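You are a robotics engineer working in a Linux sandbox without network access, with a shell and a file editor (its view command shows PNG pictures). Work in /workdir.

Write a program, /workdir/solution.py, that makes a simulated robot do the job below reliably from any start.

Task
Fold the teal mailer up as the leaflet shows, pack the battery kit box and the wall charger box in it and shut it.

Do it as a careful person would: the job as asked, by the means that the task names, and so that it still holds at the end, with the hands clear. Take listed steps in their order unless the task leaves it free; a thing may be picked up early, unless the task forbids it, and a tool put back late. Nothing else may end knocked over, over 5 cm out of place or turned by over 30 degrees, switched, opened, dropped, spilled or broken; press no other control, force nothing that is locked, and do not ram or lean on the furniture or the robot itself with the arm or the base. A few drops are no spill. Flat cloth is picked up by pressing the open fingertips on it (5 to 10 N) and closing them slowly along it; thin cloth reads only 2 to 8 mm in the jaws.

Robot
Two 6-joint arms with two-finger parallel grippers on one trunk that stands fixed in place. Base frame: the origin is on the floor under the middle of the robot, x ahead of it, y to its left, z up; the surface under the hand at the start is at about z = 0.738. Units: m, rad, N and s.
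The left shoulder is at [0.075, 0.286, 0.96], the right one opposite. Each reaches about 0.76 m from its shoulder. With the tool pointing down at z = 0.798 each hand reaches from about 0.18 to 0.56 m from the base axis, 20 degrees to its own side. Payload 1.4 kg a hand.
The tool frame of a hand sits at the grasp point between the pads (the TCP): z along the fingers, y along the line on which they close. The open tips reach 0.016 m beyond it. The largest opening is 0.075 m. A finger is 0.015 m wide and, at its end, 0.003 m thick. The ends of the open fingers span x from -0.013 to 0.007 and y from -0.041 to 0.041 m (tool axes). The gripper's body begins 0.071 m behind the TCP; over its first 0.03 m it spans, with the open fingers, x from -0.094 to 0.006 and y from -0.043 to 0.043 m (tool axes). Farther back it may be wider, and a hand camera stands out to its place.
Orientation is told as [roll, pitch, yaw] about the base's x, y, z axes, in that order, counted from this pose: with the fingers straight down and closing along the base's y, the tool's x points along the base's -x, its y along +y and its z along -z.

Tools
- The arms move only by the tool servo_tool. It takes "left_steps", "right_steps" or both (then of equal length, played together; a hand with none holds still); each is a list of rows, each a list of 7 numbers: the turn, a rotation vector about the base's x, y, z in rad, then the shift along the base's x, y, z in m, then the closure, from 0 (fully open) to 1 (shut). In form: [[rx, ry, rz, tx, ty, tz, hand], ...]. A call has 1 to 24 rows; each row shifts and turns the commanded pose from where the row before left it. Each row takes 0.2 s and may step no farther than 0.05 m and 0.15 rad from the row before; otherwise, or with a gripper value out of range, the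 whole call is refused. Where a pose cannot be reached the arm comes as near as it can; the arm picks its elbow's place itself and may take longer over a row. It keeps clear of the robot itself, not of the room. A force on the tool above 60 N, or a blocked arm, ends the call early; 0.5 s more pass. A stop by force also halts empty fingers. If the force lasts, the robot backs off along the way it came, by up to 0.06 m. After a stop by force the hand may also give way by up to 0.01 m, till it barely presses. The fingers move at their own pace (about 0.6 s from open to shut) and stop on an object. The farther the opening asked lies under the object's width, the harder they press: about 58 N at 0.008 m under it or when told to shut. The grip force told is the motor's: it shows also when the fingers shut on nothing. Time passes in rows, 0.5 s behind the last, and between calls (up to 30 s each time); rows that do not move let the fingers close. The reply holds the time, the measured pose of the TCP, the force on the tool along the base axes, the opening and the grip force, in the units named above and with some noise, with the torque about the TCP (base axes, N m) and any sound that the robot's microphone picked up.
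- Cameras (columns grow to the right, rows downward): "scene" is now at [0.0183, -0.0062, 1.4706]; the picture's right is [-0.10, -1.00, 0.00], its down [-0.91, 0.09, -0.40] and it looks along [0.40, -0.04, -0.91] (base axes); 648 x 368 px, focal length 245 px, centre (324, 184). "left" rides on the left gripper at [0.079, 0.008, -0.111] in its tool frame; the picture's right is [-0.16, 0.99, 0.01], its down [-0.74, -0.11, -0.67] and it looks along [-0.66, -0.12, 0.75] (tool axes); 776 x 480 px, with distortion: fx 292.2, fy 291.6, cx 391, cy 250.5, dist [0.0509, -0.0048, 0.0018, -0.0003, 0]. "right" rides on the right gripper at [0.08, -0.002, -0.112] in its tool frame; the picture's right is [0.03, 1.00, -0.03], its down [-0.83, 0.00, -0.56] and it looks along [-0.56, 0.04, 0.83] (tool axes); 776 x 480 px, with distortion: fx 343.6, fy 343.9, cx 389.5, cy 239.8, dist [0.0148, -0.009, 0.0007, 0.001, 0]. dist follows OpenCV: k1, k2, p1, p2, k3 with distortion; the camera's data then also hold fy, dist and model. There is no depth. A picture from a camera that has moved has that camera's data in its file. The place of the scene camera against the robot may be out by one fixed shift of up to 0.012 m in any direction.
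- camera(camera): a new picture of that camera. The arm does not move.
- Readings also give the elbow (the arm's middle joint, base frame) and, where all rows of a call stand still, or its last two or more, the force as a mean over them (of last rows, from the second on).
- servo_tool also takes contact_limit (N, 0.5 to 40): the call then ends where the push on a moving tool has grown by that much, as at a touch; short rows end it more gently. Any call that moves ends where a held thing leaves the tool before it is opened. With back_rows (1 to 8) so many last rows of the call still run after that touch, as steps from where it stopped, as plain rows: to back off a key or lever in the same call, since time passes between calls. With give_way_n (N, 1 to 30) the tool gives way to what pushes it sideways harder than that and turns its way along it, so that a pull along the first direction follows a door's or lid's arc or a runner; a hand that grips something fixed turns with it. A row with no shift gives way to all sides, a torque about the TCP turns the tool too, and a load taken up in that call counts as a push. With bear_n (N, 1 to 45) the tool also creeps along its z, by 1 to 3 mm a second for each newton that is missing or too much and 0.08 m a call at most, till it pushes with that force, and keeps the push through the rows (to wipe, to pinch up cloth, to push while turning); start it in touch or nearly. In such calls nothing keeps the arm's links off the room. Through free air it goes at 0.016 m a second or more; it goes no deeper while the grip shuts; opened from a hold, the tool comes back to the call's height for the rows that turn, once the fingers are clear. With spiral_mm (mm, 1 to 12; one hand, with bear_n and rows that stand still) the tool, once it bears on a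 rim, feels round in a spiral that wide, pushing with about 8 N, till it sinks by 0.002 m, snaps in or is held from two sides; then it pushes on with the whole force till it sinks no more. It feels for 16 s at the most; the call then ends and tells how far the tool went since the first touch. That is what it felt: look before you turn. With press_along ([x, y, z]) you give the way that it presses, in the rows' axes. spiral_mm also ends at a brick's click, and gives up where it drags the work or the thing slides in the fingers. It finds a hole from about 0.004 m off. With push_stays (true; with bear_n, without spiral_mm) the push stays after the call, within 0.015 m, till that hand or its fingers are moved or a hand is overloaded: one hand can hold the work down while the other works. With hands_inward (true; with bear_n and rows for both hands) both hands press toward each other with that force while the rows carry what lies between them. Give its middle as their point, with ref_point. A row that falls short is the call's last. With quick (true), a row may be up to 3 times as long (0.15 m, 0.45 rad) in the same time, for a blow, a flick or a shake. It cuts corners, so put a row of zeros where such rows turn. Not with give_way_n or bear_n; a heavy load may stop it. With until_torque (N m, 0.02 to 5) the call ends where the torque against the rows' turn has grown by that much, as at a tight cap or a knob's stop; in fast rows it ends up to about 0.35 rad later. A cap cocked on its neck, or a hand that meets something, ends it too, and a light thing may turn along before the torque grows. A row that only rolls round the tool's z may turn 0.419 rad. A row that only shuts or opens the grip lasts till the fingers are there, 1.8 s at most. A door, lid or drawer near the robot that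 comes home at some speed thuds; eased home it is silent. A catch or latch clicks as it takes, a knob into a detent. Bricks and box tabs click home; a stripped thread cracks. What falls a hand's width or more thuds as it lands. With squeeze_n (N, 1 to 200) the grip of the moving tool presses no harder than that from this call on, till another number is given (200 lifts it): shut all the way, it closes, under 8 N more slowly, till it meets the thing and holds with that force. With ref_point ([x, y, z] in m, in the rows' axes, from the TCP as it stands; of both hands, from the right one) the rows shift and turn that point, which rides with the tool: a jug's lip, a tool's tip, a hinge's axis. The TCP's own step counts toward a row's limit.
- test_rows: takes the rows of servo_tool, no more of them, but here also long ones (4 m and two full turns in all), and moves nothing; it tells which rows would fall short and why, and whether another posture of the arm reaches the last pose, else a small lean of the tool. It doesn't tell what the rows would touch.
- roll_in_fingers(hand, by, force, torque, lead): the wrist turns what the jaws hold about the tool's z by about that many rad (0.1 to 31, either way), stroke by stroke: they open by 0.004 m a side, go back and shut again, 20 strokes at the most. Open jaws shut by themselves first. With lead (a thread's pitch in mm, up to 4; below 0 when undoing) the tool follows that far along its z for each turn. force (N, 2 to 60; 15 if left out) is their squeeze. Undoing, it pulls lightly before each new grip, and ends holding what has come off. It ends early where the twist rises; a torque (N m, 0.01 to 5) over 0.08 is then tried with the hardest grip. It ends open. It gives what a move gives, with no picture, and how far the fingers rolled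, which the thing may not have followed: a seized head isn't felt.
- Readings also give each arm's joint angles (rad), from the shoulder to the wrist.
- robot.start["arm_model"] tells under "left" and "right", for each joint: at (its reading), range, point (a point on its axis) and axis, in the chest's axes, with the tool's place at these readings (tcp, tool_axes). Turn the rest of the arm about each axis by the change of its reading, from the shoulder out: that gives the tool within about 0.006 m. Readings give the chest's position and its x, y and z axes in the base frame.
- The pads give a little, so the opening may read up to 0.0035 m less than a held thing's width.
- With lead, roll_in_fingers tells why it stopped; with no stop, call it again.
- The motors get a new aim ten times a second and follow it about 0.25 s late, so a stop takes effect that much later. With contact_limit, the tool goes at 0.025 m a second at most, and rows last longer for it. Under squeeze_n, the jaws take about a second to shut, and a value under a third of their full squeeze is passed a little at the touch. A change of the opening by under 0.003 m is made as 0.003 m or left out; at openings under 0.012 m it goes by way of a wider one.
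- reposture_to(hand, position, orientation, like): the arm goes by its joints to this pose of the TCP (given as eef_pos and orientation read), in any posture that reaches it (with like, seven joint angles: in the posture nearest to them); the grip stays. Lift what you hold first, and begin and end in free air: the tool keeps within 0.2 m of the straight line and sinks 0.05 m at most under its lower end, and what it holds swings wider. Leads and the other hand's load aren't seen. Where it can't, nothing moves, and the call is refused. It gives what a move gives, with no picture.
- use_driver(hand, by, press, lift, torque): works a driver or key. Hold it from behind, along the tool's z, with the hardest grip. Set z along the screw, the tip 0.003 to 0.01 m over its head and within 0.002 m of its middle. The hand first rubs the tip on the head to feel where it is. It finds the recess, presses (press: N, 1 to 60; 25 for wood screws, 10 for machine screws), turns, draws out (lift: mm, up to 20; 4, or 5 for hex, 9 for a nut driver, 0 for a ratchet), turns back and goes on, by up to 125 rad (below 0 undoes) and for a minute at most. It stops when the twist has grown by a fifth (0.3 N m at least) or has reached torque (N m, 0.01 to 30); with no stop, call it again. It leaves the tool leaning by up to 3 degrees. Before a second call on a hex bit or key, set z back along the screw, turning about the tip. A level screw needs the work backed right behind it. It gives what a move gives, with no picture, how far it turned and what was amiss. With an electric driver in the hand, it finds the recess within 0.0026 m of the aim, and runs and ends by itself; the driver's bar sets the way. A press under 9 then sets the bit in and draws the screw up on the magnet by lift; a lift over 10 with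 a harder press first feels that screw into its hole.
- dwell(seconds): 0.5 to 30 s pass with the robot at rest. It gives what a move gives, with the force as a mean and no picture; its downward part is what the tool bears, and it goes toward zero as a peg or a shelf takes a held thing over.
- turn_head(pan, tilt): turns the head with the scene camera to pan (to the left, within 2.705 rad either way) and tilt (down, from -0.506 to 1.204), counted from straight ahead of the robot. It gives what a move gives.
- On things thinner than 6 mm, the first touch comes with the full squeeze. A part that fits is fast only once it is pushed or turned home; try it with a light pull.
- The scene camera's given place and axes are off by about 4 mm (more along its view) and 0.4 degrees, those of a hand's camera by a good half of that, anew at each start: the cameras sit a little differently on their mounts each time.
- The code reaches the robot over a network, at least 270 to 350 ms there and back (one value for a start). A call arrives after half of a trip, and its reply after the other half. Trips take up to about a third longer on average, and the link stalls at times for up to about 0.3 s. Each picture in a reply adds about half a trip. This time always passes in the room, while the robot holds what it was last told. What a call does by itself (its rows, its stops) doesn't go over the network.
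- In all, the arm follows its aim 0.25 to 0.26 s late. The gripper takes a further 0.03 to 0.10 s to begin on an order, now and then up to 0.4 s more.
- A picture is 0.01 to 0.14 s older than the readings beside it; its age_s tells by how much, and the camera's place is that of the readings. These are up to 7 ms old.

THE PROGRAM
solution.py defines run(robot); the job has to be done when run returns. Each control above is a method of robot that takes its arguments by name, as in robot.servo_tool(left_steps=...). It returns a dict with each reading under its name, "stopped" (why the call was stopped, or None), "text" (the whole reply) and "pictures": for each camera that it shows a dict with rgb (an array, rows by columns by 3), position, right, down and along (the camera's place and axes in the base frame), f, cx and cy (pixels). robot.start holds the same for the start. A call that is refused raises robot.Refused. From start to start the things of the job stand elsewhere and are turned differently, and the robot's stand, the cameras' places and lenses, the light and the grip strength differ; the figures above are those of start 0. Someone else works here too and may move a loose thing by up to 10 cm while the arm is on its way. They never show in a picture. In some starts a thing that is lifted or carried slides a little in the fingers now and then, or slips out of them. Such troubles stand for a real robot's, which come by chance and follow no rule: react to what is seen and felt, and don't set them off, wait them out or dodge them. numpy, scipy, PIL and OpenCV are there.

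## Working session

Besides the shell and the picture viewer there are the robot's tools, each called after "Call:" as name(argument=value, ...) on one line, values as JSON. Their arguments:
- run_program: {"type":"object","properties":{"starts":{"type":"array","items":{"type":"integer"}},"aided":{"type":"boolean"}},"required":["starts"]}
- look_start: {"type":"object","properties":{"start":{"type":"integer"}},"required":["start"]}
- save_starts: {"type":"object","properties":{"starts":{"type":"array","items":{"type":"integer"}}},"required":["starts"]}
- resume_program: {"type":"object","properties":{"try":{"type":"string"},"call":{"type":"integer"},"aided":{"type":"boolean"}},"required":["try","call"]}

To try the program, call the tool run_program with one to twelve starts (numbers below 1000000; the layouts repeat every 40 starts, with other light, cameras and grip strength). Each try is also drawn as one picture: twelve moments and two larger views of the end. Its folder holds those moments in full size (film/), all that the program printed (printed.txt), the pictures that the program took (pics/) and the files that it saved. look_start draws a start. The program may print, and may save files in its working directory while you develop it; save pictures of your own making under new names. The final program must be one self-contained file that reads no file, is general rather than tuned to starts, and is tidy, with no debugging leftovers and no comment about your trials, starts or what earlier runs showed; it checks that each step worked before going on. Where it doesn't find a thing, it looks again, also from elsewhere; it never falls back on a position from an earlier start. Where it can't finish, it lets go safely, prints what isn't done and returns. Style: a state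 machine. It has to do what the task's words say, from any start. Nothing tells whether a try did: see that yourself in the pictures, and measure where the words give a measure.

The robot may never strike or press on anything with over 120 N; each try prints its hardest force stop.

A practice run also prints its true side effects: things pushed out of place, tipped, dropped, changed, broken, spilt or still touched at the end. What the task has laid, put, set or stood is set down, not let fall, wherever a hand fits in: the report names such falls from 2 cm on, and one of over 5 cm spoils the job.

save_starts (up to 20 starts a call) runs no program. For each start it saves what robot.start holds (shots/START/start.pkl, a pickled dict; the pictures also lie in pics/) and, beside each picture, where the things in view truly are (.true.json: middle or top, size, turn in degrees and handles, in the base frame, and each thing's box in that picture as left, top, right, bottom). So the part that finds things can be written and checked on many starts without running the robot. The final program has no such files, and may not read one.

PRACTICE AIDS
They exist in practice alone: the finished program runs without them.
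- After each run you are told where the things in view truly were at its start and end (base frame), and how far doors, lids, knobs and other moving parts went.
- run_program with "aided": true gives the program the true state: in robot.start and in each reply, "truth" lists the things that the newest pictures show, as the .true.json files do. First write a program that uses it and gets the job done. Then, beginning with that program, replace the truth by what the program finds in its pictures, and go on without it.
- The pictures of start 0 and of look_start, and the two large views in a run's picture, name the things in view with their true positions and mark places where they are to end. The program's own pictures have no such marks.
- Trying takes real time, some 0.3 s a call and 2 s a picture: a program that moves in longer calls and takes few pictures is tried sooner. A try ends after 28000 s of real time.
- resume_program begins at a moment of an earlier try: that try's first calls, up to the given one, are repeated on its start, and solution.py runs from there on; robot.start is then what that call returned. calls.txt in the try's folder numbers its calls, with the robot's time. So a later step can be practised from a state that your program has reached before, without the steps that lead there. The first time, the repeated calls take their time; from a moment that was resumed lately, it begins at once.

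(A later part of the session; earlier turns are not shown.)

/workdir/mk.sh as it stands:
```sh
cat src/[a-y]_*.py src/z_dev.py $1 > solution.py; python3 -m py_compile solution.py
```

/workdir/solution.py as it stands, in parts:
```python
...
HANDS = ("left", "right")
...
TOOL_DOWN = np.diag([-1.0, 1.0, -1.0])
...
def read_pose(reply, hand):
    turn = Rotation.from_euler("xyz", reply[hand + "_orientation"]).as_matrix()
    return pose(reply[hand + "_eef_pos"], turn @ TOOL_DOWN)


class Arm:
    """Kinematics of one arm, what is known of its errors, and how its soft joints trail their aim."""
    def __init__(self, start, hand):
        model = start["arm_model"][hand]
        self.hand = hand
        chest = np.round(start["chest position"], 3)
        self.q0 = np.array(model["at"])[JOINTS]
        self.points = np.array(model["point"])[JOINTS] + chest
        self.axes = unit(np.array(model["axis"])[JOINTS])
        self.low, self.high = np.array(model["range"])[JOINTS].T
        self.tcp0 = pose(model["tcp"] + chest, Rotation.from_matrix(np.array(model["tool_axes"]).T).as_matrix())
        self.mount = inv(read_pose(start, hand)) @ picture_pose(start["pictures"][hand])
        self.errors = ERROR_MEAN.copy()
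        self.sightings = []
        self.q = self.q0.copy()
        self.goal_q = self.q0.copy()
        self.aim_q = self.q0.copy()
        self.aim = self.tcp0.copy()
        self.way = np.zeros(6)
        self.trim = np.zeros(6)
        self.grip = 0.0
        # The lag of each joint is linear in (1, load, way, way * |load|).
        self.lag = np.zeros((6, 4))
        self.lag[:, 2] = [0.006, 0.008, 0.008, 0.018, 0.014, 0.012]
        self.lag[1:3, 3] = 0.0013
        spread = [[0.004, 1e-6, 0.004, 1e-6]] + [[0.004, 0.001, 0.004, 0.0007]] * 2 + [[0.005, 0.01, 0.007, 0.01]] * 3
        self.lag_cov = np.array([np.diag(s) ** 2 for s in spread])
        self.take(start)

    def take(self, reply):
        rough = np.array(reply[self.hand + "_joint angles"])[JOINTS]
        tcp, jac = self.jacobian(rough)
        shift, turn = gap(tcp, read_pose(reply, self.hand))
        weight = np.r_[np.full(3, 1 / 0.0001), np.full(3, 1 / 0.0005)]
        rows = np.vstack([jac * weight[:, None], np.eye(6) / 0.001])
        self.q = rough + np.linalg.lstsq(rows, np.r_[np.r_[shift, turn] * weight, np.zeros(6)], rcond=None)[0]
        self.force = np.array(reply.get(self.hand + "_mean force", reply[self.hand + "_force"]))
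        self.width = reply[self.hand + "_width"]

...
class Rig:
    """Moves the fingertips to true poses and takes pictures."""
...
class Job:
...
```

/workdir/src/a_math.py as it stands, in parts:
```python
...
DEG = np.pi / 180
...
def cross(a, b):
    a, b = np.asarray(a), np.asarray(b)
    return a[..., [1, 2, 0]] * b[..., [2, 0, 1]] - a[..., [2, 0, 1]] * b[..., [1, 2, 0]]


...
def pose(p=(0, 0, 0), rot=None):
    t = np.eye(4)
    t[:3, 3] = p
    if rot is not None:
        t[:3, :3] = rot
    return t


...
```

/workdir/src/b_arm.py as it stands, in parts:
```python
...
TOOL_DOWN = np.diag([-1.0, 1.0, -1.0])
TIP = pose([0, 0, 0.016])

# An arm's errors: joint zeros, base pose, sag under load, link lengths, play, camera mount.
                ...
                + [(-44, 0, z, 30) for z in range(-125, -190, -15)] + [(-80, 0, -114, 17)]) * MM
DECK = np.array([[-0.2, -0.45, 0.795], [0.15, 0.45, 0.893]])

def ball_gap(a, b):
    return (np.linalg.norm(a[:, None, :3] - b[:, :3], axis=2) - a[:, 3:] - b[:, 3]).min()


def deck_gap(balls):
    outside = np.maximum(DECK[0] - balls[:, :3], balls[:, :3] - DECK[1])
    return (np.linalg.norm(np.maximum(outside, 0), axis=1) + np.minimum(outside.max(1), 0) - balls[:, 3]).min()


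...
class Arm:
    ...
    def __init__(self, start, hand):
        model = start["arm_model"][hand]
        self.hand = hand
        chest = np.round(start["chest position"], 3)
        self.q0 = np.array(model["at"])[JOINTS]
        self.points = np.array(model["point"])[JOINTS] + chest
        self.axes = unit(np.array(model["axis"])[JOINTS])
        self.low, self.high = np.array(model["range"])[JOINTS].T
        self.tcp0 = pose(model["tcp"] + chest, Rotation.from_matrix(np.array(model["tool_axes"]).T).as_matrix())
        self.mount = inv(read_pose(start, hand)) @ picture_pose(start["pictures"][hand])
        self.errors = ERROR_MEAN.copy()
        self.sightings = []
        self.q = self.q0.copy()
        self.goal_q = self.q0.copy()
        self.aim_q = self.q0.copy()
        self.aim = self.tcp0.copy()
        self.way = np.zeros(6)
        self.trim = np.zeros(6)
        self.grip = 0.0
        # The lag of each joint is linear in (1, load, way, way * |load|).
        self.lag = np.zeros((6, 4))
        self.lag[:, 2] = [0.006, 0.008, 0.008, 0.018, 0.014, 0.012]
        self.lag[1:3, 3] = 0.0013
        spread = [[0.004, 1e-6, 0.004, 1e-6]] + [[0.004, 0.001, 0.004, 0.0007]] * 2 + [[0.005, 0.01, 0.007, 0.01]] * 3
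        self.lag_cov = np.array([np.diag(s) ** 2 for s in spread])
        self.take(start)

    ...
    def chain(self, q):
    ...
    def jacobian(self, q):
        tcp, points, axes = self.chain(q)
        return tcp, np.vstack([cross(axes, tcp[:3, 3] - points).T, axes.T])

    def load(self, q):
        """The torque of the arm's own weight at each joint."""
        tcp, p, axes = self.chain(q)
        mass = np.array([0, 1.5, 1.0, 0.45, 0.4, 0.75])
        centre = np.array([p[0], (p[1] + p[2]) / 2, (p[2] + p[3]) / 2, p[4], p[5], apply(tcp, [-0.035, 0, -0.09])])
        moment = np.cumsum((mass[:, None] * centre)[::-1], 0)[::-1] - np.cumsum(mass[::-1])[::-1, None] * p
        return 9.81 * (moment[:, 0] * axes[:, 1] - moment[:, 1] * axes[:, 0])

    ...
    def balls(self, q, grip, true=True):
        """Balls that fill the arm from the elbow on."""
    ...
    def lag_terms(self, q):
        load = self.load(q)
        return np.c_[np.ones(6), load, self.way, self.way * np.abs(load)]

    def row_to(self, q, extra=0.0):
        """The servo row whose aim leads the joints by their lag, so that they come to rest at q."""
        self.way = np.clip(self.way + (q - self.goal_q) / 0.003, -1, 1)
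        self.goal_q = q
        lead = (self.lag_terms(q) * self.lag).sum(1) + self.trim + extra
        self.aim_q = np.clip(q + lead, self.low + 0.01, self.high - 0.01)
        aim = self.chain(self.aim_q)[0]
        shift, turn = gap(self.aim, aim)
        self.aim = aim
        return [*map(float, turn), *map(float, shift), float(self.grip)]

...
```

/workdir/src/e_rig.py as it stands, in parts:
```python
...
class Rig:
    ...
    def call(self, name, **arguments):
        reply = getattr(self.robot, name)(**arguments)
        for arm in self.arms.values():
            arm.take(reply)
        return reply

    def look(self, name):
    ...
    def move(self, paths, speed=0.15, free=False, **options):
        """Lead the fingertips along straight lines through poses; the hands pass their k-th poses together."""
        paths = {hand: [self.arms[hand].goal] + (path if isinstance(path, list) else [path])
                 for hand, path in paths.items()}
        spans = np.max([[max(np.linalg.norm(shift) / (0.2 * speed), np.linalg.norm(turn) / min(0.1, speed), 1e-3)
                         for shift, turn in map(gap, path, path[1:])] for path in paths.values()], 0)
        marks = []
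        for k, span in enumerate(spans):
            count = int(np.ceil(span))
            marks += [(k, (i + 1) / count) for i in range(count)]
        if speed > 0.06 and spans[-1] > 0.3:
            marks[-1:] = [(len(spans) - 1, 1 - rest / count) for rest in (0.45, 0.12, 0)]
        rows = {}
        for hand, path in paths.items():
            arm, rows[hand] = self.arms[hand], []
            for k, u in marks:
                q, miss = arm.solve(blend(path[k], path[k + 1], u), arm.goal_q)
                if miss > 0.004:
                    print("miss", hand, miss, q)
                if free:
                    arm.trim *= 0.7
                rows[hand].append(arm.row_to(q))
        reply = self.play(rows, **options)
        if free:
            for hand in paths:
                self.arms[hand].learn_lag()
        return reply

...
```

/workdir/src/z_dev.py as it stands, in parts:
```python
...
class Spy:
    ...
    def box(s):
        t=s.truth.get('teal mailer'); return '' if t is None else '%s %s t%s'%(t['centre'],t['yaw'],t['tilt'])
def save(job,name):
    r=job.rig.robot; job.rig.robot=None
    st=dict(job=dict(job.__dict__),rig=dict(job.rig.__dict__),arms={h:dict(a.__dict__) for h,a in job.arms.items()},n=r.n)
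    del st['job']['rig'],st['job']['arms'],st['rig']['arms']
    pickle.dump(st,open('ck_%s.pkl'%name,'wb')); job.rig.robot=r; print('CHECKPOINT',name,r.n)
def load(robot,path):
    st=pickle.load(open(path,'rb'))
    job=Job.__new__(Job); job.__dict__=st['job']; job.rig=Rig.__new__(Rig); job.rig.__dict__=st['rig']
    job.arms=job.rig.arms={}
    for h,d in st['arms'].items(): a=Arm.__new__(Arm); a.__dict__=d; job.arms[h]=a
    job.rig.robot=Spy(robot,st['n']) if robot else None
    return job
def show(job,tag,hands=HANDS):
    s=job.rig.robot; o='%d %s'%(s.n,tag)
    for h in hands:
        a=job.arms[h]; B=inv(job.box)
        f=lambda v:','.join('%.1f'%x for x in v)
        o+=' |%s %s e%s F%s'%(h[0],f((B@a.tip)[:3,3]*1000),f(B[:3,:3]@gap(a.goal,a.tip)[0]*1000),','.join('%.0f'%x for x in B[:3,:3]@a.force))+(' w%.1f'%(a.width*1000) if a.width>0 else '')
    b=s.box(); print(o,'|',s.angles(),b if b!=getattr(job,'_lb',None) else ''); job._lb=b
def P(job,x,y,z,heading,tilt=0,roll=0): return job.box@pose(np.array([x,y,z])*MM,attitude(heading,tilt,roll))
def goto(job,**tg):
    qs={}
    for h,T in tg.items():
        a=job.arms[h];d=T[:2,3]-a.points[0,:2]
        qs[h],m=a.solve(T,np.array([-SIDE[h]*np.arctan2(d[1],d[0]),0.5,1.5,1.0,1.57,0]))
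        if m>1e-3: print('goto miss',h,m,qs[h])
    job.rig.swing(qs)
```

```bash
cd /workdir; python3 - <<'E'
s=open('src/b_arm.py').read()
s=s.replace("[0.15, 0.45, 0.893]","[0.15, 0.45, 0.855]")
s=s.replace("TIP = pose([0, 0, 0.016])","TIP = pose([0, 0, 0.016])\nSTIFFNESS = np.array([80.0, 80, 80, 10, 10, 10])")
s=s.replace("def row_to(self, q, extra=0.0):","def row_to(self, q):")
s=s.replace("""        lead = (self.lag_terms(q) * self.lag).sum(1) + self.trim + extra
""","""        tcp, points, axes = self.chain(q)
        lead = (self.lag_terms(q) * self.lag).sum(1) + self.trim
        lead += cross(axes, (tcp @ TIP)[:3, 3] - points) @ self.push / STIFFNESS
""")
s=s.replace("        self.grip = 0.0\n","        self.push = np.zeros(3)\n        self.grip = 0.0\n")
open('src/b_arm.py','w').write(s)
s=open('src/e_rig.py').read()
a=s.index('        paths = {hand: [self.arms[hand].goal]');b=s.index('        marks = []')
s=s[:a]+'''        pushes = {}
        for hand, path in paths.items():
            path = [stop if isinstance(stop, tuple) else (stop, np.zeros(3))
                    for stop in (path if isinstance(path, list) else [path])]
            paths[hand], pushes[hand] = zip((self.arms[hand].goal, self.arms[hand].push), *path)
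        spans = np.max([[max(np.linalg.norm(shift) / (0.2 * speed), np.linalg.norm(turn) / min(0.1, 1.5 * speed), 1e-3)
                         for shift, turn in map(gap, path, path[1:])] for path in paths.values()]
                       + [np.linalg.norm(np.diff(push, axis=0), axis=1) / 3 for push in pushes.values()], 0)
'''+s[b:]
s=s.replace("""                rows[hand].append(arm.row_to(q))
        reply""","""                arm.push = (1 - u) * pushes[hand][k] + u * pushes[hand][k + 1]
                rows[hand].append(arm.row_to(q))
        reply""")
open('src/e_rig.py','w').write(s)
s=open('src/z_dev.py').read()
s+='''def F(job,*f): return job.box[:3,:3]@np.array(f,float)
def joints(job,h):
    a=job.arms[h];r=job.rig.robot.last
    print('    dq',(a.q-a.aim_q+(a.lag_terms(a.q)*a.lag)[:,:2].sum(1))*1000,'tau',np.round(a.jacobian(a.q)[1].T@np.r_[r[h+'_force'],r[h+'_moment']],2).tolist())
'''
open('src/z_dev.py','w').write(s)
E
cat > exp/e5.py <<'E'
def run(robot):
    job=load(robot,'/workdir/runs/011_start35/ck_cal.pkl'); rig=job.rig; p=lambda *a:P(job,*a); f=lambda *a:F(job,*a)
    L,R=job.arms['left'],job.arms['right']
    rig.look('scene')
    A=(90,25,-15)
    goto(job,left=p(20,60,40,-90,25),right=p(-142,-40,40,*A))
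    rig.move({'left':[p(20,60,1,-90,25),(p(20,60,1,-90,25),f(0,0,-12))],'right':[p(-142,-40,-2,*A),(p(-142,-40,-2,*A),f(0,0,-2))]},0.05); show(job,'down'); joints(job,'left')
    rig.move({'right':(p(-137,-40,-2,*A),f(5,0,-1.5))},0.03); show(job,'in',['right']); joints(job,'right')
    arc=lambda a,r,n=0:(p(-66.4-r*np.cos(a*DEG),-40,r*np.sin(a*DEG)-2,*A),f(n*np.cos(a*DEG),0,-n*np.sin(a*DEG)))
    for a in (5,15,30,45):
        rig.move({'right':arc(a,70,5)},0.03); show(job,'arc %d'%a,['right']); joints(job,'right')
    rig.move({'right':[arc(45,70),p(-146,-40,30,*A)]},0.05); show(job,'off',[])
    for a in (70,90,110,130,150):
        rig.move({'right':[p(-145,-40,3,*A)]+[arc(b,55) for b in range(10,a+1,20)]},0.06); show(job,'arc %d'%a,['right'])
        rig.move({'right':[arc(min(a,90),55),p(-146,-40,20,*A)]},0.1); show(job,'off',[])
    rig.call('dwell',seconds=20); show(job,'dwell',[])
    save(job,'a')
E
sh mk.sh exp/e5.py
```

```text
(no output)
```

Call:
resume_program(try="runs/011_start35", call=34, aided=true)

```text
start 35: the program crashed; ended at 75 s after 1 calls; force stops 0; side effects: none; picture: runs/013_start35/film.png
truly, at the start (base frame, m): teal mailer middle [0.415, 0.032, 0.749], turned -93.0 degrees; battery kit box middle [0.621, -0.221, 0.756], turned -160.0 degrees; teal mailer inside top [0.419, 0.032, 0.75], turned -93.0 degrees; wall charger box middle [0.401, -0.259, 0.761], turned 163.0 degrees; teal mailer right inner wall middle [0.403, -0.186, 0.749], turned to 0.0 degrees (shut 90.0, open 0.0); teal mailer right wall top middle [0.405, -0.148, 0.749], turned to 0.0 degrees (shut 90.0, open 0.0); teal mailer right front ear middle [0.308, -0.097, 0.749], turned to -0.0 degrees (shut 90.0, open 0.0); teal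 mailer right outer wall middle [0.407, -0.111, 0.749], turned to 0.0 degrees (shut 90.0, open 0.0); yellow cloth middle [0.463, 0.563, 0.766], its own corners [[0.547, 0.576, 0.753], [0.496, 0.514, 0.75], [0.377, 0.542, 0.748], [0.424, 0.676, 0.75]], 29% lying open; teal mailer left inner wall middle [0.428, 0.25, 0.749], turned to 0.0 degrees (shut 90.0, open 0.0); camera module middle [0.485, -0.385, 0.765], turned -106.0 degrees; teal mailer left wall top middle [0.426, 0.213, 0.749], turned to 0.0 degrees (shut 90.0, open 0.0); teal mailer left front ear middle [0.324, 0.173, 0.749], turned to -0.0 degrees (shut 90.0, open 0.0); teal mailer right back ear middle [0.507, -0.108, 0.749], turned to 0.0 degrees (shut 90.0, open 0.0); camera module middle [0.472, -0.432, 0.765], turned -106.0 degrees; teal mailer left outer wall middle [0.424, 0.175, 0.749], turned to 0.0 degrees (shut 90.0, open 0.0)
truly, at the end (base frame, m): teal mailer middle [0.415, 0.032, 0.749], turned -93.0 degrees; battery kit box middle [0.621, -0.221, 0.756], turned -160.0 degrees; teal mailer inside top [0.419, 0.032, 0.75], turned -93.0 degrees; wall charger box middle [0.401, -0.259, 0.761], turned 163.0 degrees; lens ring middle [0.442, -0.538, 0.763], turned -106.0 degrees; lens ring middle [0.455, -0.491, 0.763], turned -106.0 degrees; yellow cloth middle [0.463, 0.563, 0.766], its own corners [[0.547, 0.576, 0.753], [0.496, 0.514, 0.75], [0.377, 0.542, 0.748], [0.424, 0.676, 0.75]], 29% lying open; camera module middle [0.472, -0.432, 0.765], turned -106.0 degrees; loudspeaker middle [0.493, -0.557, 0.764], turned -106.0 degrees; sim reader middle [0.509, -0.504, 0.765], turned -106.0 degrees; camera module middle [0.485, -0.385, 0.765], turned -106.0 degrees; vibration motor middle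 [0.524, -0.449, 0.765], turned -106.0 degrees; parts carrier middle [0.527, -0.486, 0.755], turned -106.0 degrees; earpiece middle [0.538, -0.4, 0.765], turned -106.0 degrees; charging coil middle [0.56, -0.592, 0.762], turned -106.0 degrees; teal mailer left inner wall middle [0.428, 0.25, 0.749], turned to 0.0 degrees (shut 90.0, open 0.0)
truly, parts that move: teal mailer right inner wall turns from 90 (shut) to 0 (open) degrees: 0 at the start, 0 to 0 on the way, 0 at the end; teal mailer right wall top turns from 90 (shut) to 0 (open) degrees: 0 at the start, 0 to 0 on the way, 0 at the end; teal mailer right front ear turns from 90 (shut) to 0 (open) degrees: -0 at the start, -0 to -0 on the way, -0 at the end; teal mailer right outer wall turns from 90 (shut) to 0 (open) degrees: 0 at the start, 0 to 0 on the way, 0 at the end; teal mailer left inner wall turns from 90 (shut) to 0 (open) degrees: 0 at the start, 0 to 0 on the way, 0 at the end; teal mailer left wall top turns from 90 (shut) to 0 (open) degrees: 0 at the start, 0 to 0 on the way, 0 at the end; teal mailer left front ear turns from 90 (shut) to 0 (open) degrees: -0 at the start, -0 to -0 on the way, -0 at the end; teal mailer right back ear turns from 90 (shut) to 0 (open) degrees: 0 at the start, 0 to 0 on the way, 0 at the end
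Traceback (most recent call last):
  File "solution.py", line 666, in run
    goto(job,left=p(20,60,40,-90,25),right=p(-142,-40,40,*A))
    ~~~~^^^^^^^^^^^^^^^^^^^^^^^^^^^^^^^^^^^^^^^^^^^^^^^^^^^^^
  File "solution.py", line 656, in goto
    job.rig.swing(qs)
    ~~~~~~~~~~~~~^^^^
  File "solution.py", line 535, in swing
    rows[hand].append(arm.row_to(starts[hand] + u * (q - starts[hand])))
                      ~~~~~~~~~~^^^^^^^^^^^^^^^^^^^^^^^^^^^^^^^^^^^^^^^
  File "solution.py", line 246, in row_to
    lead += cross(axes, (tcp @ TIP)[:3, 3] - points) @ self.push / STIFFNESS
                                                       ^^^^^^^^^
AttributeError: 'Arm' object has no attribute 'push'
```

```bash
cd /workdir; python3 - <<'E'
s=open('src/z_dev.py').read()
a=s.index('def load(');b=s.index('def show(')
s=s[:a]+'''def load(robot,path):
    st=pickle.load(open(path if path[0]=='/' else '/workdir/'+path,'rb'))
    class R0: start=pickle.load(open('/workdir/shots/0/start.pkl','rb'))
    job=Job(R0); job.__dict__.update(st['job']); job.rig.__dict__.update(st['rig'])
    for h,d in st['arms'].items(): job.arms[h].__dict__.update(d)
    job.rig.robot=Spy(robot,st['n']) if robot else None
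    if 'job' in getattr(robot,'__dict__',{}): robot.job=job
    return job
'''+s[b:]
open('src/z_dev.py','w').write(s)
E
cat > dry.py <<'E'
import sys,io,contextlib
exec(compile(open('solution.py').read(),'solution.py','exec'))
os.chdir('tmp')
class Fake:
    class Refused(Exception): pass
    def __init__(s): s.job=None; s.start=pickle.load(open('/workdir/shots/0/start.pkl','rb')); s.t=0; s.n=0; s.warn={}
    def reply(s):
        r=dict(stopped=None,text='time_s',pictures={})
        for h,a in s.job.arms.items():
            T=a.chain(a.goal_q)[0];r[h+'_eef_pos']=T[:3,3];r[h+'_orientation']=Rotation.from_matrix(T[:3,:3]@TOOL_DOWN).as_euler('xyz')
            r[h+'_joint angles']=np.insert(a.goal_q,2,0);r[h+'_force']=r[h+'_moment']=[0,0,0];r[h+'_width']=0.075*(1-a.grip)
        return r
    def servo_tool(s,**k):
        for h in HANDS:
            for row in k.get(h+'_steps',[]):
                if np.linalg.norm(row[:3])>0.15 or np.linalg.norm(row[3:6])>0.05: print('!! REFUSED',s.job.rig.robot.n,np.linalg.norm(row[:3]),file=sys.stderr)
        s.t+=0.9+0.2*len(k.get('left_steps',k.get('right_steps')))
        if s.warn: print('!!',s.job.rig.robot.n,s.warn,file=sys.stderr); s.warn={}
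        return s.reply()
    def dwell(s,**k): return s.reply()
    turn_head=dwell
    def camera(s,camera):
        p=dict(s.start['pictures'][camera])
        if camera!='scene':
            a=s.job.arms[camera];T=a.chain(a.q)[0]@a.mount;p.update(position=T[:3,3],right=T[:3,0],down=T[:3,1],along=T[:3,2])
        return dict(text='taken',stopped=None,pictures={camera:p})
fk=Fake();_play=Rig.play;_row=Arm.row_to;Q={h:[] for h in HANDS}
def row(a,q,*x): Q[a.hand].append((q,a.grip));return _row(a,q,*x)
def play(rig,rows,**o):
    for i in range(max(1,*map(len,Q.values()))):
        B={h:a.balls(*(Q[h][i] if i<len(Q[h]) else (a.goal_q,a.grip))) for h,a in rig.arms.items()}
        c={'arms':ball_gap(*B.values())-0.005}
        for h in HANDS: c[h+' deck']=deck_gap(B[h])-0.017;c[h+' table']=(B[h][:,2]-B[h][:,3]).min()-fk.job.box[2,3]+0.009
        for k,v in c.items():
            if v<0: fk.warn[k]=min(fk.warn.get(k,0),round(v*1000))
    for h in HANDS: Q[h].clear()
    return _play(rig,rows,**o)
Arm.row_to=row;Rig.play=play
out=io.StringIO()
try:
    with contextlib.redirect_stdout(out): run(fk)
finally:
    print('\n'.join([l for l in out.getvalue().split('\n') if 'miss' in l][:8]));print('dry time',round(fk.t),'calls',fk.job.rig.robot.n)
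E
sh mk.sh exp/e5.py; python3 dry.py
```

```text
dry time 50 calls 54
```

Call:
resume_program(try="runs/011_start35", call=34, aided=true)

```text
start 35: the program ran to its end; ended at 146 s after 20 calls; force stops 0; side effects: post box is still touched; picture: runs/014_start35/film.png
truly, at the start (base frame, m): teal mailer middle [0.415, 0.032, 0.749], turned -93.0 degrees; battery kit box middle [0.621, -0.221, 0.756], turned -160.0 degrees; teal mailer inside top [0.419, 0.032, 0.75], turned -93.0 degrees; wall charger box middle [0.401, -0.259, 0.761], turned 163.0 degrees; teal mailer right inner wall middle [0.403, -0.186, 0.749], turned to 0.0 degrees (shut 90.0, open 0.0); teal mailer right wall top middle [0.405, -0.148, 0.749], turned to 0.0 degrees (shut 90.0, open 0.0); teal mailer right front ear middle [0.308, -0.097, 0.749], turned to -0.0 degrees (shut 90.0, open 0.0); teal mailer right outer wall middle [0.407, -0.111, 0.749], turned to 0.0 degrees (shut 90.0, open 0.0); yellow cloth middle [0.463, 0.563, 0.766], its own corners [[0.547, 0.576, 0.753], [0.496, 0.514, 0.75], [0.377, 0.542, 0.748], [0.424, 0.676, 0.75]], 29% lying open; teal mailer left inner wall middle [0.428, 0.25, 0.749], turned to 0.0 degrees (shut 90.0, open 0.0); camera module middle [0.485, -0.385, 0.765], turned -106.0 degrees; teal mailer left wall top middle [0.426, 0.213, 0.749], turned to 0.0 degrees (shut 90.0, open 0.0); teal mailer left front ear middle [0.324, 0.173, 0.749], turned to -0.0 degrees (shut 90.0, open 0.0); teal mailer right back ear middle [0.507, -0.108, 0.749], turned to 0.0 degrees (shut 90.0, open 0.0); camera module middle [0.472, -0.432, 0.765], turned -106.0 degrees; teal mailer left outer wall middle [0.424, 0.175, 0.749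], turned to 0.0 degrees (shut 90.0, open 0.0)
truly, at the end (base frame, m): teal mailer middle [0.416, 0.032, 0.749], turned -93.0 degrees; battery kit box middle [0.621, -0.221, 0.756], turned -160.0 degrees; teal mailer inside top [0.42, 0.032, 0.75], turned -93.0 degrees; wall charger box middle [0.401, -0.259, 0.761], turned 163.0 degrees; teal mailer left outer wall middle [0.424, 0.175, 0.749], turned to 0.0 degrees (shut 90.0, open 0.0); teal mailer front wall middle [0.316, 0.037, 0.749], turned to 0.9 degrees (shut 90.0, open 0.0); teal mailer right front ear middle [0.31, -0.098, 0.749], turned to 0.0 degrees (shut 90.0, open 0.0); teal mailer left back ear middle [0.523, 0.162, 0.749], turned to 0.0 degrees (shut 90.0, open 0.0); teal mailer back wall middle [0.518, 0.027, 0.749], turned to 0.0 degrees (shut 90.0, open 0.0); teal mailer left wall top middle [0.426, 0.212, 0.749], turned to -0.0 degrees (shut 90.0, open 0.0); teal mailer left front ear middle [0.324, 0.172, 0.749], turned to 0.0 degrees (shut 90.0, open 0.0); teal mailer left inner wall middle [0.427, 0.25, 0.749], turned to -0.0 degrees (shut 90.0, open 0.0); teal mailer right outer wall middle [0.409, -0.111, 0.749], turned to -0.0 degrees (shut 90.0, open 0.0); teal mailer left lid wing middle [0.624, 0.145, 0.749], turned to 0.0 degrees (shut 90.0, open 0.0); teal mailer lid middle [0.617, 0.022, 0.749], turned to -0.0 degrees (shut 90.0, open 0.0); teal mailer right wall top middle [0.407, -0.149, 0.749], turned to 0.0 degrees (shut 90.0, open 0.0)
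truly, parts that move: teal mailer right inner wall turns from 90 (shut) to 0 (open) degrees: 0 at the start, 0 to 0 on the way, -0 at the end; teal mailer right wall top turns from 90 (shut) to 0 (open) degrees: 0 at the start, 0 to 0 on the way, 0 at the end; teal mailer right front ear turns from 90 (shut) to 0 (open) degrees: -0 at the start, -0 to -0 on the way, 0 at the end; teal mailer right outer wall turns from 90 (shut) to 0 (open) degrees: 0 at the start, 0 to 0 on the way, -0 at the end; teal mailer left inner wall turns from 90 (shut) to 0 (open) degrees: 0 at the start, 0 to 0 on the way, -0 at the end; teal mailer left wall top turns from 90 (shut) to 0 (open) degrees: 0 at the start, 0 to 0 on the way, -0 at the end; teal mailer left front ear turns from 90 (shut) to 0 (open) degrees: -0 at the start, -0 to -0 on the way, 0 at the end; teal mailer right back ear turns from 90 (shut) to 0 (open) degrees: 0 at the start, 0 to 0 on the way, 0 at the end
37 down |l 16.8,62.8,0.5 e-3.2,2.8,-0.5 F-0,1,15 |r -143.3,-44.4,-1.3 e-1.3,-4.4,0.7 F-3,-2,9 |  [0.415, 0.032, 0.749] -93.0 t0
    dq [ -6.9 -89.3 -39.9  -0.6 -33.9   6.3] tau [-0.3, -6.02, -3.14, -0.1, -0.36, 0.03]
38 in |r -134.0,-44.6,-1.0 e2.8,-4.5,1.0 F-6,-2,5 |  [0.416, 0.032, 0.749] -93.0 t0
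    dq [ 17.3 -25.4  21.5  52.9 -52.8  28. ] tau [1.43, -0.61, 1.11, 0.75, -0.63, 0.27]
39 arc 5 |r -133.7,-44.7,0.3 e2.4,-4.7,-3.8 F-5,-0,-3 | F=1 
    dq [ 19.9  33.   30.4  37.8 -51.4  26.3] tau [1.46, 1.58, 1.81, 0.82, -0.78, 0.26]
40 arc 15 |r -112.2,-36.7,23.8 e21.8,3.3,7.7 F-1,0,-1 | F=1 
    dq [  2.7  18.1  20.  -22.2 -14.4   5.1] tau [0.24, 0.43, 0.3, 0.12, -0.2, 0.08]
41 arc 30 |r -107.9,-42.0,35.2 e19.1,-2.0,2.2 F-1,1,-2 | F=1 
    dq [  3.   20.3  21.7 -32.    2.7   7.2] tau [0.31, 0.84, 0.59, 0.17, -0.21, 0.11]
42 arc 45 |r -103.6,-47.1,44.5 e12.3,-7.1,-3.0 F-1,-0,-2 | F=1 
    dq [  5.2  17.6  20.8 -26.1  10.8   8.7] tau [0.15, 0.68, 0.64, 0.23, -0.13, 0.06]
43 off | F=1 
44 arc 70 |r -83.9,-37.4,51.1 e1.1,2.3,0.6 F-3,-1,-0 | F=1 
45 off | F=1 
46 arc 90 |r -63.5,-39.7,53.1 e2.9,0.3,0.1 F-2,-3,0 | F=1 
47 off | F=1 
48 arc 110 |r -45.3,-40.0,49.4 e2.3,0.0,-0.3 F-3,-2,0 | F=1 
49 off | F=1 
50 arc 130 |r -28.4,-40.8,41.0 e2.7,-0.8,0.9 F-2,-0,1 | F=1 
51 off | F=1 
52 arc 150 |r -20.4,-44.6,23.6 e-1.6,-4.6,-1.9 F-2,-1,1 | F=1 
53 off | F=1 
54 dwell | F=1 
CHECKPOINT a 54
```

```bash
cd /workdir && ls && ls src exp runs && wc -l src/*.py && cat src/a_math.py src/b_arm.py
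```

```text
__pycache__
dry.py
exp
lib.py
mk.sh
mont.py
pics
runs
shots
solution.py
src
start0
summ.py
t1.py
t2.py
t3.py
t4.py
t5.py
t6.py
t7.py
t8.py
tmp
exp:
e2.py
e3.py
e4.py
e5.py
e6.py

runs:
002_start1
004_start2
005_start25
005_start4
006_start25
007_start25
008_start25
009_start25
010_start25
011_start35
012_start11
013_start35
014_start35

src:
a_math.py
b_arm.py
c_vision.py
e_rig.py
f_job.py
kin.py
vis0.py
z_dev.py
   67 src/a_math.py
  212 src/b_arm.py
  138 src/c_vision.py
  122 src/e_rig.py
   66 src/f_job.py
   44 src/kin.py
   19 src/vis0.py
   56 src/z_dev.py
  724 total
import cv2
import numpy as np
from scipy.spatial.transform import Rotation

HANDS = ("left", "right")
SIDE = {"left": 1, "right": -1}
OTHER = {"left": "right", "right": "left"}
MM = 1e-3
DEG = np.pi / 180
EX, EY, EZ = np.eye(3)


# ---------------------------------------------------------------- geometry

def unit(v):
    v = np.asarray(v, float)
    return v / (np.linalg.norm(v, axis=-1, keepdims=True) + 1e-12)


def cross(a, b):
    a, b = np.asarray(a), np.asarray(b)
    return a[..., [1, 2, 0]] * b[..., [2, 0, 1]] - a[..., [2, 0, 1]] * b[..., [1, 2, 0]]


def rotv(v):
    v = np.asarray(v, float)
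    angle = np.sqrt(v @ v)
    if angle < 1e-12:
        return np.eye(3)
    x, y, z = v / angle
    k = np.array([[0, -z, y], [z, 0, -x], [-y, x, 0]])
    return np.eye(3) + np.sin(angle) * k + (1 - np.cos(angle)) * (k @ k)


def logr(rot):
    return Rotation.from_matrix(rot).as_rotvec()


def pose(p=(0, 0, 0), rot=None):
    t = np.eye(4)
    t[:3, 3] = p
    if rot is not None:
        t[:3, :3] = rot
    return t


def inv(t):
    return pose(-t[:3, :3].T @ t[:3, 3], t[:3, :3].T)


def apply(t, points):
    return np.asarray(points, float) @ t[:3, :3].T + t[:3, 3]


def gap(a, b):
    """Shift and turn that lead from pose a to pose b."""
    return b[:3, 3] - a[:3, 3], logr(b[:3, :3] @ a[:3, :3].T)


def blend(a, b, u):
    shift, turn = gap(a, b)
    return pose(a[:3, 3] + u * shift, rotv(u * turn) @ a[:3, :3])


def wrap(angle, period=2 * np.pi):
    return (angle + period / 2) % period - period / 2


# ---------------------------------------------------------------- arms

JOINTS = [0, 1, 3, 4, 5, 6]
TOOL_DOWN = np.diag([-1.0, 1.0, -1.0])
TIP = pose([0, 0, 0.016])
STIFFNESS = np.array([80.0, 80, 80, 10, 10, 10])

# An arm's errors: joint zeros, base pose, sag under load, link lengths, play, camera mount.
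ZERO, BASE, SAG, LENGTH, PLAY, MOUNT = (slice(0, 6), slice(6, 12), slice(12, 18), slice(18, 21),
                                        slice(21, 27), slice(27, 33))
ERROR_MEAN = np.r_[np.zeros(12), 0, 0.001, 0.0005, 0.007, 0.007, 0.005, np.zeros(3), np.full(6, -0.0015),
                   np.zeros(6)]
ERROR_SPREAD = np.r_[0.02, 0.02, 0.02, 0.05, 0.04, 0.04, np.full(3, 0.012), np.full(3, 0.015),
                     1e-6, 0.001, 0.002, 0.005, 0.005, 0.005, np.full(3, 0.005), np.full(6, 0.0012),
                     0.002, 0.002, 0.003, np.full(3, 0.004)]


def finger_balls():
    """Balls (x, y, z, radius) that fill one shut finger, in the fingertip's frame."""
    balls = []
    for depth in (1, 4, 7, 11, 16, 22, 29, 37, 46, 56, 67, 78):
        thick = np.interp(depth, [0, 20, 50, 70], [2, 7.5, 21, 29])
        back = np.interp(depth, [0, 51, 62, 70], [-7, -50, -68, -92])
        radius = min(thick / 2, 6)
        for x in np.linspace(6 - radius, back + radius, 3 + depth // 12):
            balls += [(x, y, -depth, radius) for y in {radius, thick - radius}]
    return np.array(balls) * MM


FINGER = finger_balls()
PALM = np.array([(x, y, -97, 11) for x in np.linspace(-83, -5, 5) for y in np.linspace(-37, 37, 5)]
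                + [(-44, 0, z, 30) for z in range(-125, -190, -15)] + [(-80, 0, -114, 17)]) * MM
DECK = np.array([[-0.2, -0.45, 0.795], [0.15, 0.45, 0.855]])


def ball_gap(a, b):
    return (np.linalg.norm(a[:, None, :3] - b[:, :3], axis=2) - a[:, 3:] - b[:, 3]).min()


def deck_gap(balls):
    outside = np.maximum(DECK[0] - balls[:, :3], balls[:, :3] - DECK[1])
    return (np.linalg.norm(np.maximum(outside, 0), axis=1) + np.minimum(outside.max(1), 0) - balls[:, 3]).min()


def read_pose(reply, hand):
    turn = Rotation.from_euler("xyz", reply[hand + "_orientation"]).as_matrix()
    return pose(reply[hand + "_eef_pos"], turn @ TOOL_DOWN)


class Arm:
    """Kinematics of one arm, what is known of its errors, and how its soft joints trail their aim."""

    def __init__(self, start, hand):
        model = start["arm_model"][hand]
        self.hand = hand
        chest = np.round(start["chest position"], 3)
        self.q0 = np.array(model["at"])[JOINTS]
        self.points = np.array(model["point"])[JOINTS] + chest
        self.axes = unit(np.array(model["axis"])[JOINTS])
        self.low, self.high = np.array(model["range"])[JOINTS].T
        self.tcp0 = pose(model["tcp"] + chest, Rotation.from_matrix(np.array(model["tool_axes"]).T).as_matrix())
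        self.mount = inv(read_pose(start, hand)) @ picture_pose(start["pictures"][hand])
        self.errors = ERROR_MEAN.copy()
        self.sightings = []
        self.q = self.q0.copy()
        self.goal_q = self.q0.copy()
        self.aim_q = self.q0.copy()
        self.aim = self.tcp0.copy()
        self.way = np.zeros(6)
        self.trim = np.zeros(6)
        self.push = np.zeros(3)
        self.grip = 0.0
        # The lag of each joint is linear in (1, load, way, way * |load|).
        self.lag = np.zeros((6, 4))
        self.lag[:, 2] = [0.006, 0.008, 0.008, 0.018, 0.014, 0.012]
        self.lag[1:3, 3] = 0.0013
        spread = [[0.004, 1e-6, 0.004, 1e-6]] + [[0.004, 0.001, 0.004, 0.0007]] * 2 + [[0.005, 0.01, 0.007, 0.01]] * 3
        self.lag_cov = np.array([np.diag(s) ** 2 for s in spread])
        self.take(start)

    def take(self, reply):
        rough = np.array(reply[self.hand + "_joint angles"])[JOINTS]
        tcp, jac = self.jacobian(rough)
        shift, turn = gap(tcp, read_pose(reply, self.hand))
        weight = np.r_[np.full(3, 1 / 0.0001), np.full(3, 1 / 0.0005)]
        rows = np.vstack([jac * weight[:, None], np.eye(6) / 0.001])
        self.q = rough + np.linalg.lstsq(rows, np.r_[np.r_[shift, turn] * weight, np.zeros(6)], rcond=None)[0]
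        self.force = np.array(reply.get(self.hand + "_mean force", reply[self.hand + "_force"]))
        self.width = reply[self.hand + "_width"]

    def chain(self, q):
        rot, shift = np.eye(3), np.zeros(3)
        points, axes = np.zeros((6, 3)), np.zeros((6, 3))
        for j in range(6):
            points[j], axes[j] = rot @ self.points[j] + shift, rot @ self.axes[j]
            rot = rot @ rotv(self.axes[j] * (q[j] - self.q0[j]))
            shift = points[j] - rot @ self.points[j]
        return pose(shift, rot) @ self.tcp0, points, axes

    def jacobian(self, q):
        tcp, points, axes = self.chain(q)
        return tcp, np.vstack([cross(axes, tcp[:3, 3] - points).T, axes.T])

    def load(self, q):
        """The torque of the arm's own weight at each joint."""
        tcp, p, axes = self.chain(q)
        mass = np.array([0, 1.5, 1.0, 0.45, 0.4, 0.75])
        centre = np.array([p[0], (p[1] + p[2]) / 2, (p[2] + p[3]) / 2, p[4], p[5], apply(tcp, [-0.035, 0, -0.09])])
        moment = np.cumsum((mass[:, None] * centre)[::-1], 0)[::-1] - np.cumsum(mass[::-1])[::-1, None] * p
        return 9.81 * (moment[:, 0] * axes[:, 1] - moment[:, 1] * axes[:, 0])

    def true_tcp(self, q, way, errors=None, load=None):
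        e = self.errors if errors is None else errors
        load = self.load(q) if load is None else load
        tcp, p, _ = self.chain(q + e[ZERO] + e[SAG] * load + e[PLAY] * way)
        tcp[:3, 3] += e[LENGTH] @ (p[[2, 3, 5]] - p[[1, 2, 3]]) - self.points[0]
        return pose(self.points[0] + e[BASE][:3], rotv(e[BASE][3:])) @ tcp

    def true_camera(self, q, way, errors=None, load=None):
        e = self.errors if errors is None else errors
        return self.true_tcp(q, way, e, load) @ self.mount @ pose(e[MOUNT][:3], rotv(e[MOUNT][3:]))

    @property
    def tip(self):
        return self.true_tcp(self.q, self.way) @ TIP

    @property
    def goal(self):
        return self.true_tcp(self.goal_q, self.way) @ TIP

    def hand_balls(self, grip):
        """Balls that fill the gripper and its camera, in the fingertips' frame."""
        finger = FINGER + [0, 0.0375 * (1 - grip), 0, 0]
        lens = self.mount[:3, 3] - TIP[:3, 3]
        case = lens - 0.011 * self.mount[:3, 2]
        stalk = [(*(case + u * ([-0.02, 0, case[2]] - case)), 0.006) for u in np.linspace(0.2, 1, 8)]
        return np.vstack([finger, finger * [1, -1, 1, 1], PALM, stalk, [(*case, 0.017)]])

    def balls(self, q, grip, true=True):
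        """Balls that fill the arm from the elbow on."""
        e = self.errors * true
        tcp, p, axes = self.chain(q + e[ZERO])
        links = [(*(p[4] + u * unit(p[4] - p[5] + 0.0353 * tcp[:3, 2])), 0.032) for u in (0.012, 0.036)]
        links += [(*(p[3] + u * axes[3]), 0.034) for u in (-0.012, 0.012)] + [(*(p[3] + p[4]) / 2, 0.03)]
        links += [(*(p[2] + u * (p[3] - p[2])), 0.06 - 0.03 * u) for u in np.linspace(0, 0.9, 8)]
        hand = self.hand_balls(grip)
        balls = np.vstack([np.c_[apply(tcp @ TIP, hand[:, :3]), hand[:, 3]], links])
        if true:
            balls[:, :3] = apply(self.true_tcp(q, self.way) @ inv(tcp), balls[:, :3])
        return balls

    def solve(self, target, q, forward=None, margin=0.05):
        """Joint angles near q that bring the fingertips to the target, and by how much they miss it."""
        forward = forward or (lambda q: self.true_tcp(q, self.way) @ TIP)
        for _ in range(25):
            shift, turn = gap(forward(q), target)
            miss = np.r_[shift, 0.2 * turn]
            if miss @ miss < 1e-9:
                break
            jac = self.jacobian(q)[1] * np.r_[1, 1, 1, 0.2, 0.2, 0.2][:, None]
            step = jac.T @ np.linalg.solve(jac @ jac.T + 2e-5 * np.eye(6), miss)
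            q = np.clip(q + step * min(1, 0.4 / np.abs(step).max()), self.low + margin, self.high - margin)
        return q, np.sqrt(miss @ miss)

    def solve_read(self, target, q):
        return self.solve(target, q, lambda q: self.chain(q)[0], -0.05)[0]

    def lag_terms(self, q):
        load = self.load(q)
        return np.c_[np.ones(6), load, self.way, self.way * np.abs(load)]

    def row_to(self, q):
        """The servo row whose aim leads the joints by their lag, so that they come to rest at q."""
        self.way = np.clip(self.way + (q - self.goal_q) / 0.003, -1, 1)
        self.goal_q = q
        tcp, points, axes = self.chain(q)
        lead = (self.lag_terms(q) * self.lag).sum(1) + self.trim
        lead += cross(axes, (tcp @ TIP)[:3, 3] - points) @ self.push / STIFFNESS
        self.aim_q = np.clip(q + lead, self.low + 0.01, self.high - 0.01)
        aim = self.chain(self.aim_q)[0]
        shift, turn = gap(self.aim, aim)
        self.aim = aim
        return [*map(float, turn), *map(float, shift), float(self.grip)]

    def learn_lag(self):
        terms = self.lag_terms(self.q)
        for j in np.flatnonzero(np.abs(self.way) > 0.99):
            gain = self.lag_cov[j] @ terms[j]
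            gain /= terms[j] @ gain + 0.004 ** 2
            self.lag[j] += gain * np.clip(self.aim_q[j] - self.q[j] - terms[j] @ self.lag[j], -0.03, 0.03)
            self.lag_cov[j] -= np.outer(gain, terms[j] @ self.lag_cov[j])
            self.lag_cov[j, 0, 0] += 0.0005 ** 2

    def calibrate(self):
        """Fit the arm's errors to the camera poses that its pictures gave."""
        def misfit(errors):
            out = []
            for q, way, load, seen, whiten in self.sightings:
                d = inv(seen) @ self.true_camera(q, way, errors, load)
                out.append(whiten @ np.r_[d[:3, 3], logr(d[:3, :3])])
            return np.array(out)

        for k in range(5):
            now = misfit(self.errors)
            trust = np.repeat(1 / np.sqrt(1 + (now ** 2).mean(1) / (4 if k > 1 else 1e4)), 6)
            slopes = [(misfit(self.errors + 1e-3 * step) - now).ravel() / 1e-3 for step in np.diag(ERROR_SPREAD)]
            rows = np.vstack([np.array(slopes).T * trust[:, None], np.eye(len(ERROR_MEAN))])
            wanted = np.r_[-now.ravel() * trust, (ERROR_MEAN - self.errors) / ERROR_SPREAD]
            self.errors = self.errors + ERROR_SPREAD * np.linalg.lstsq(rows, wanted, rcond=None)[0]
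        return np.sqrt((misfit(self.errors) ** 2).mean(1))
```

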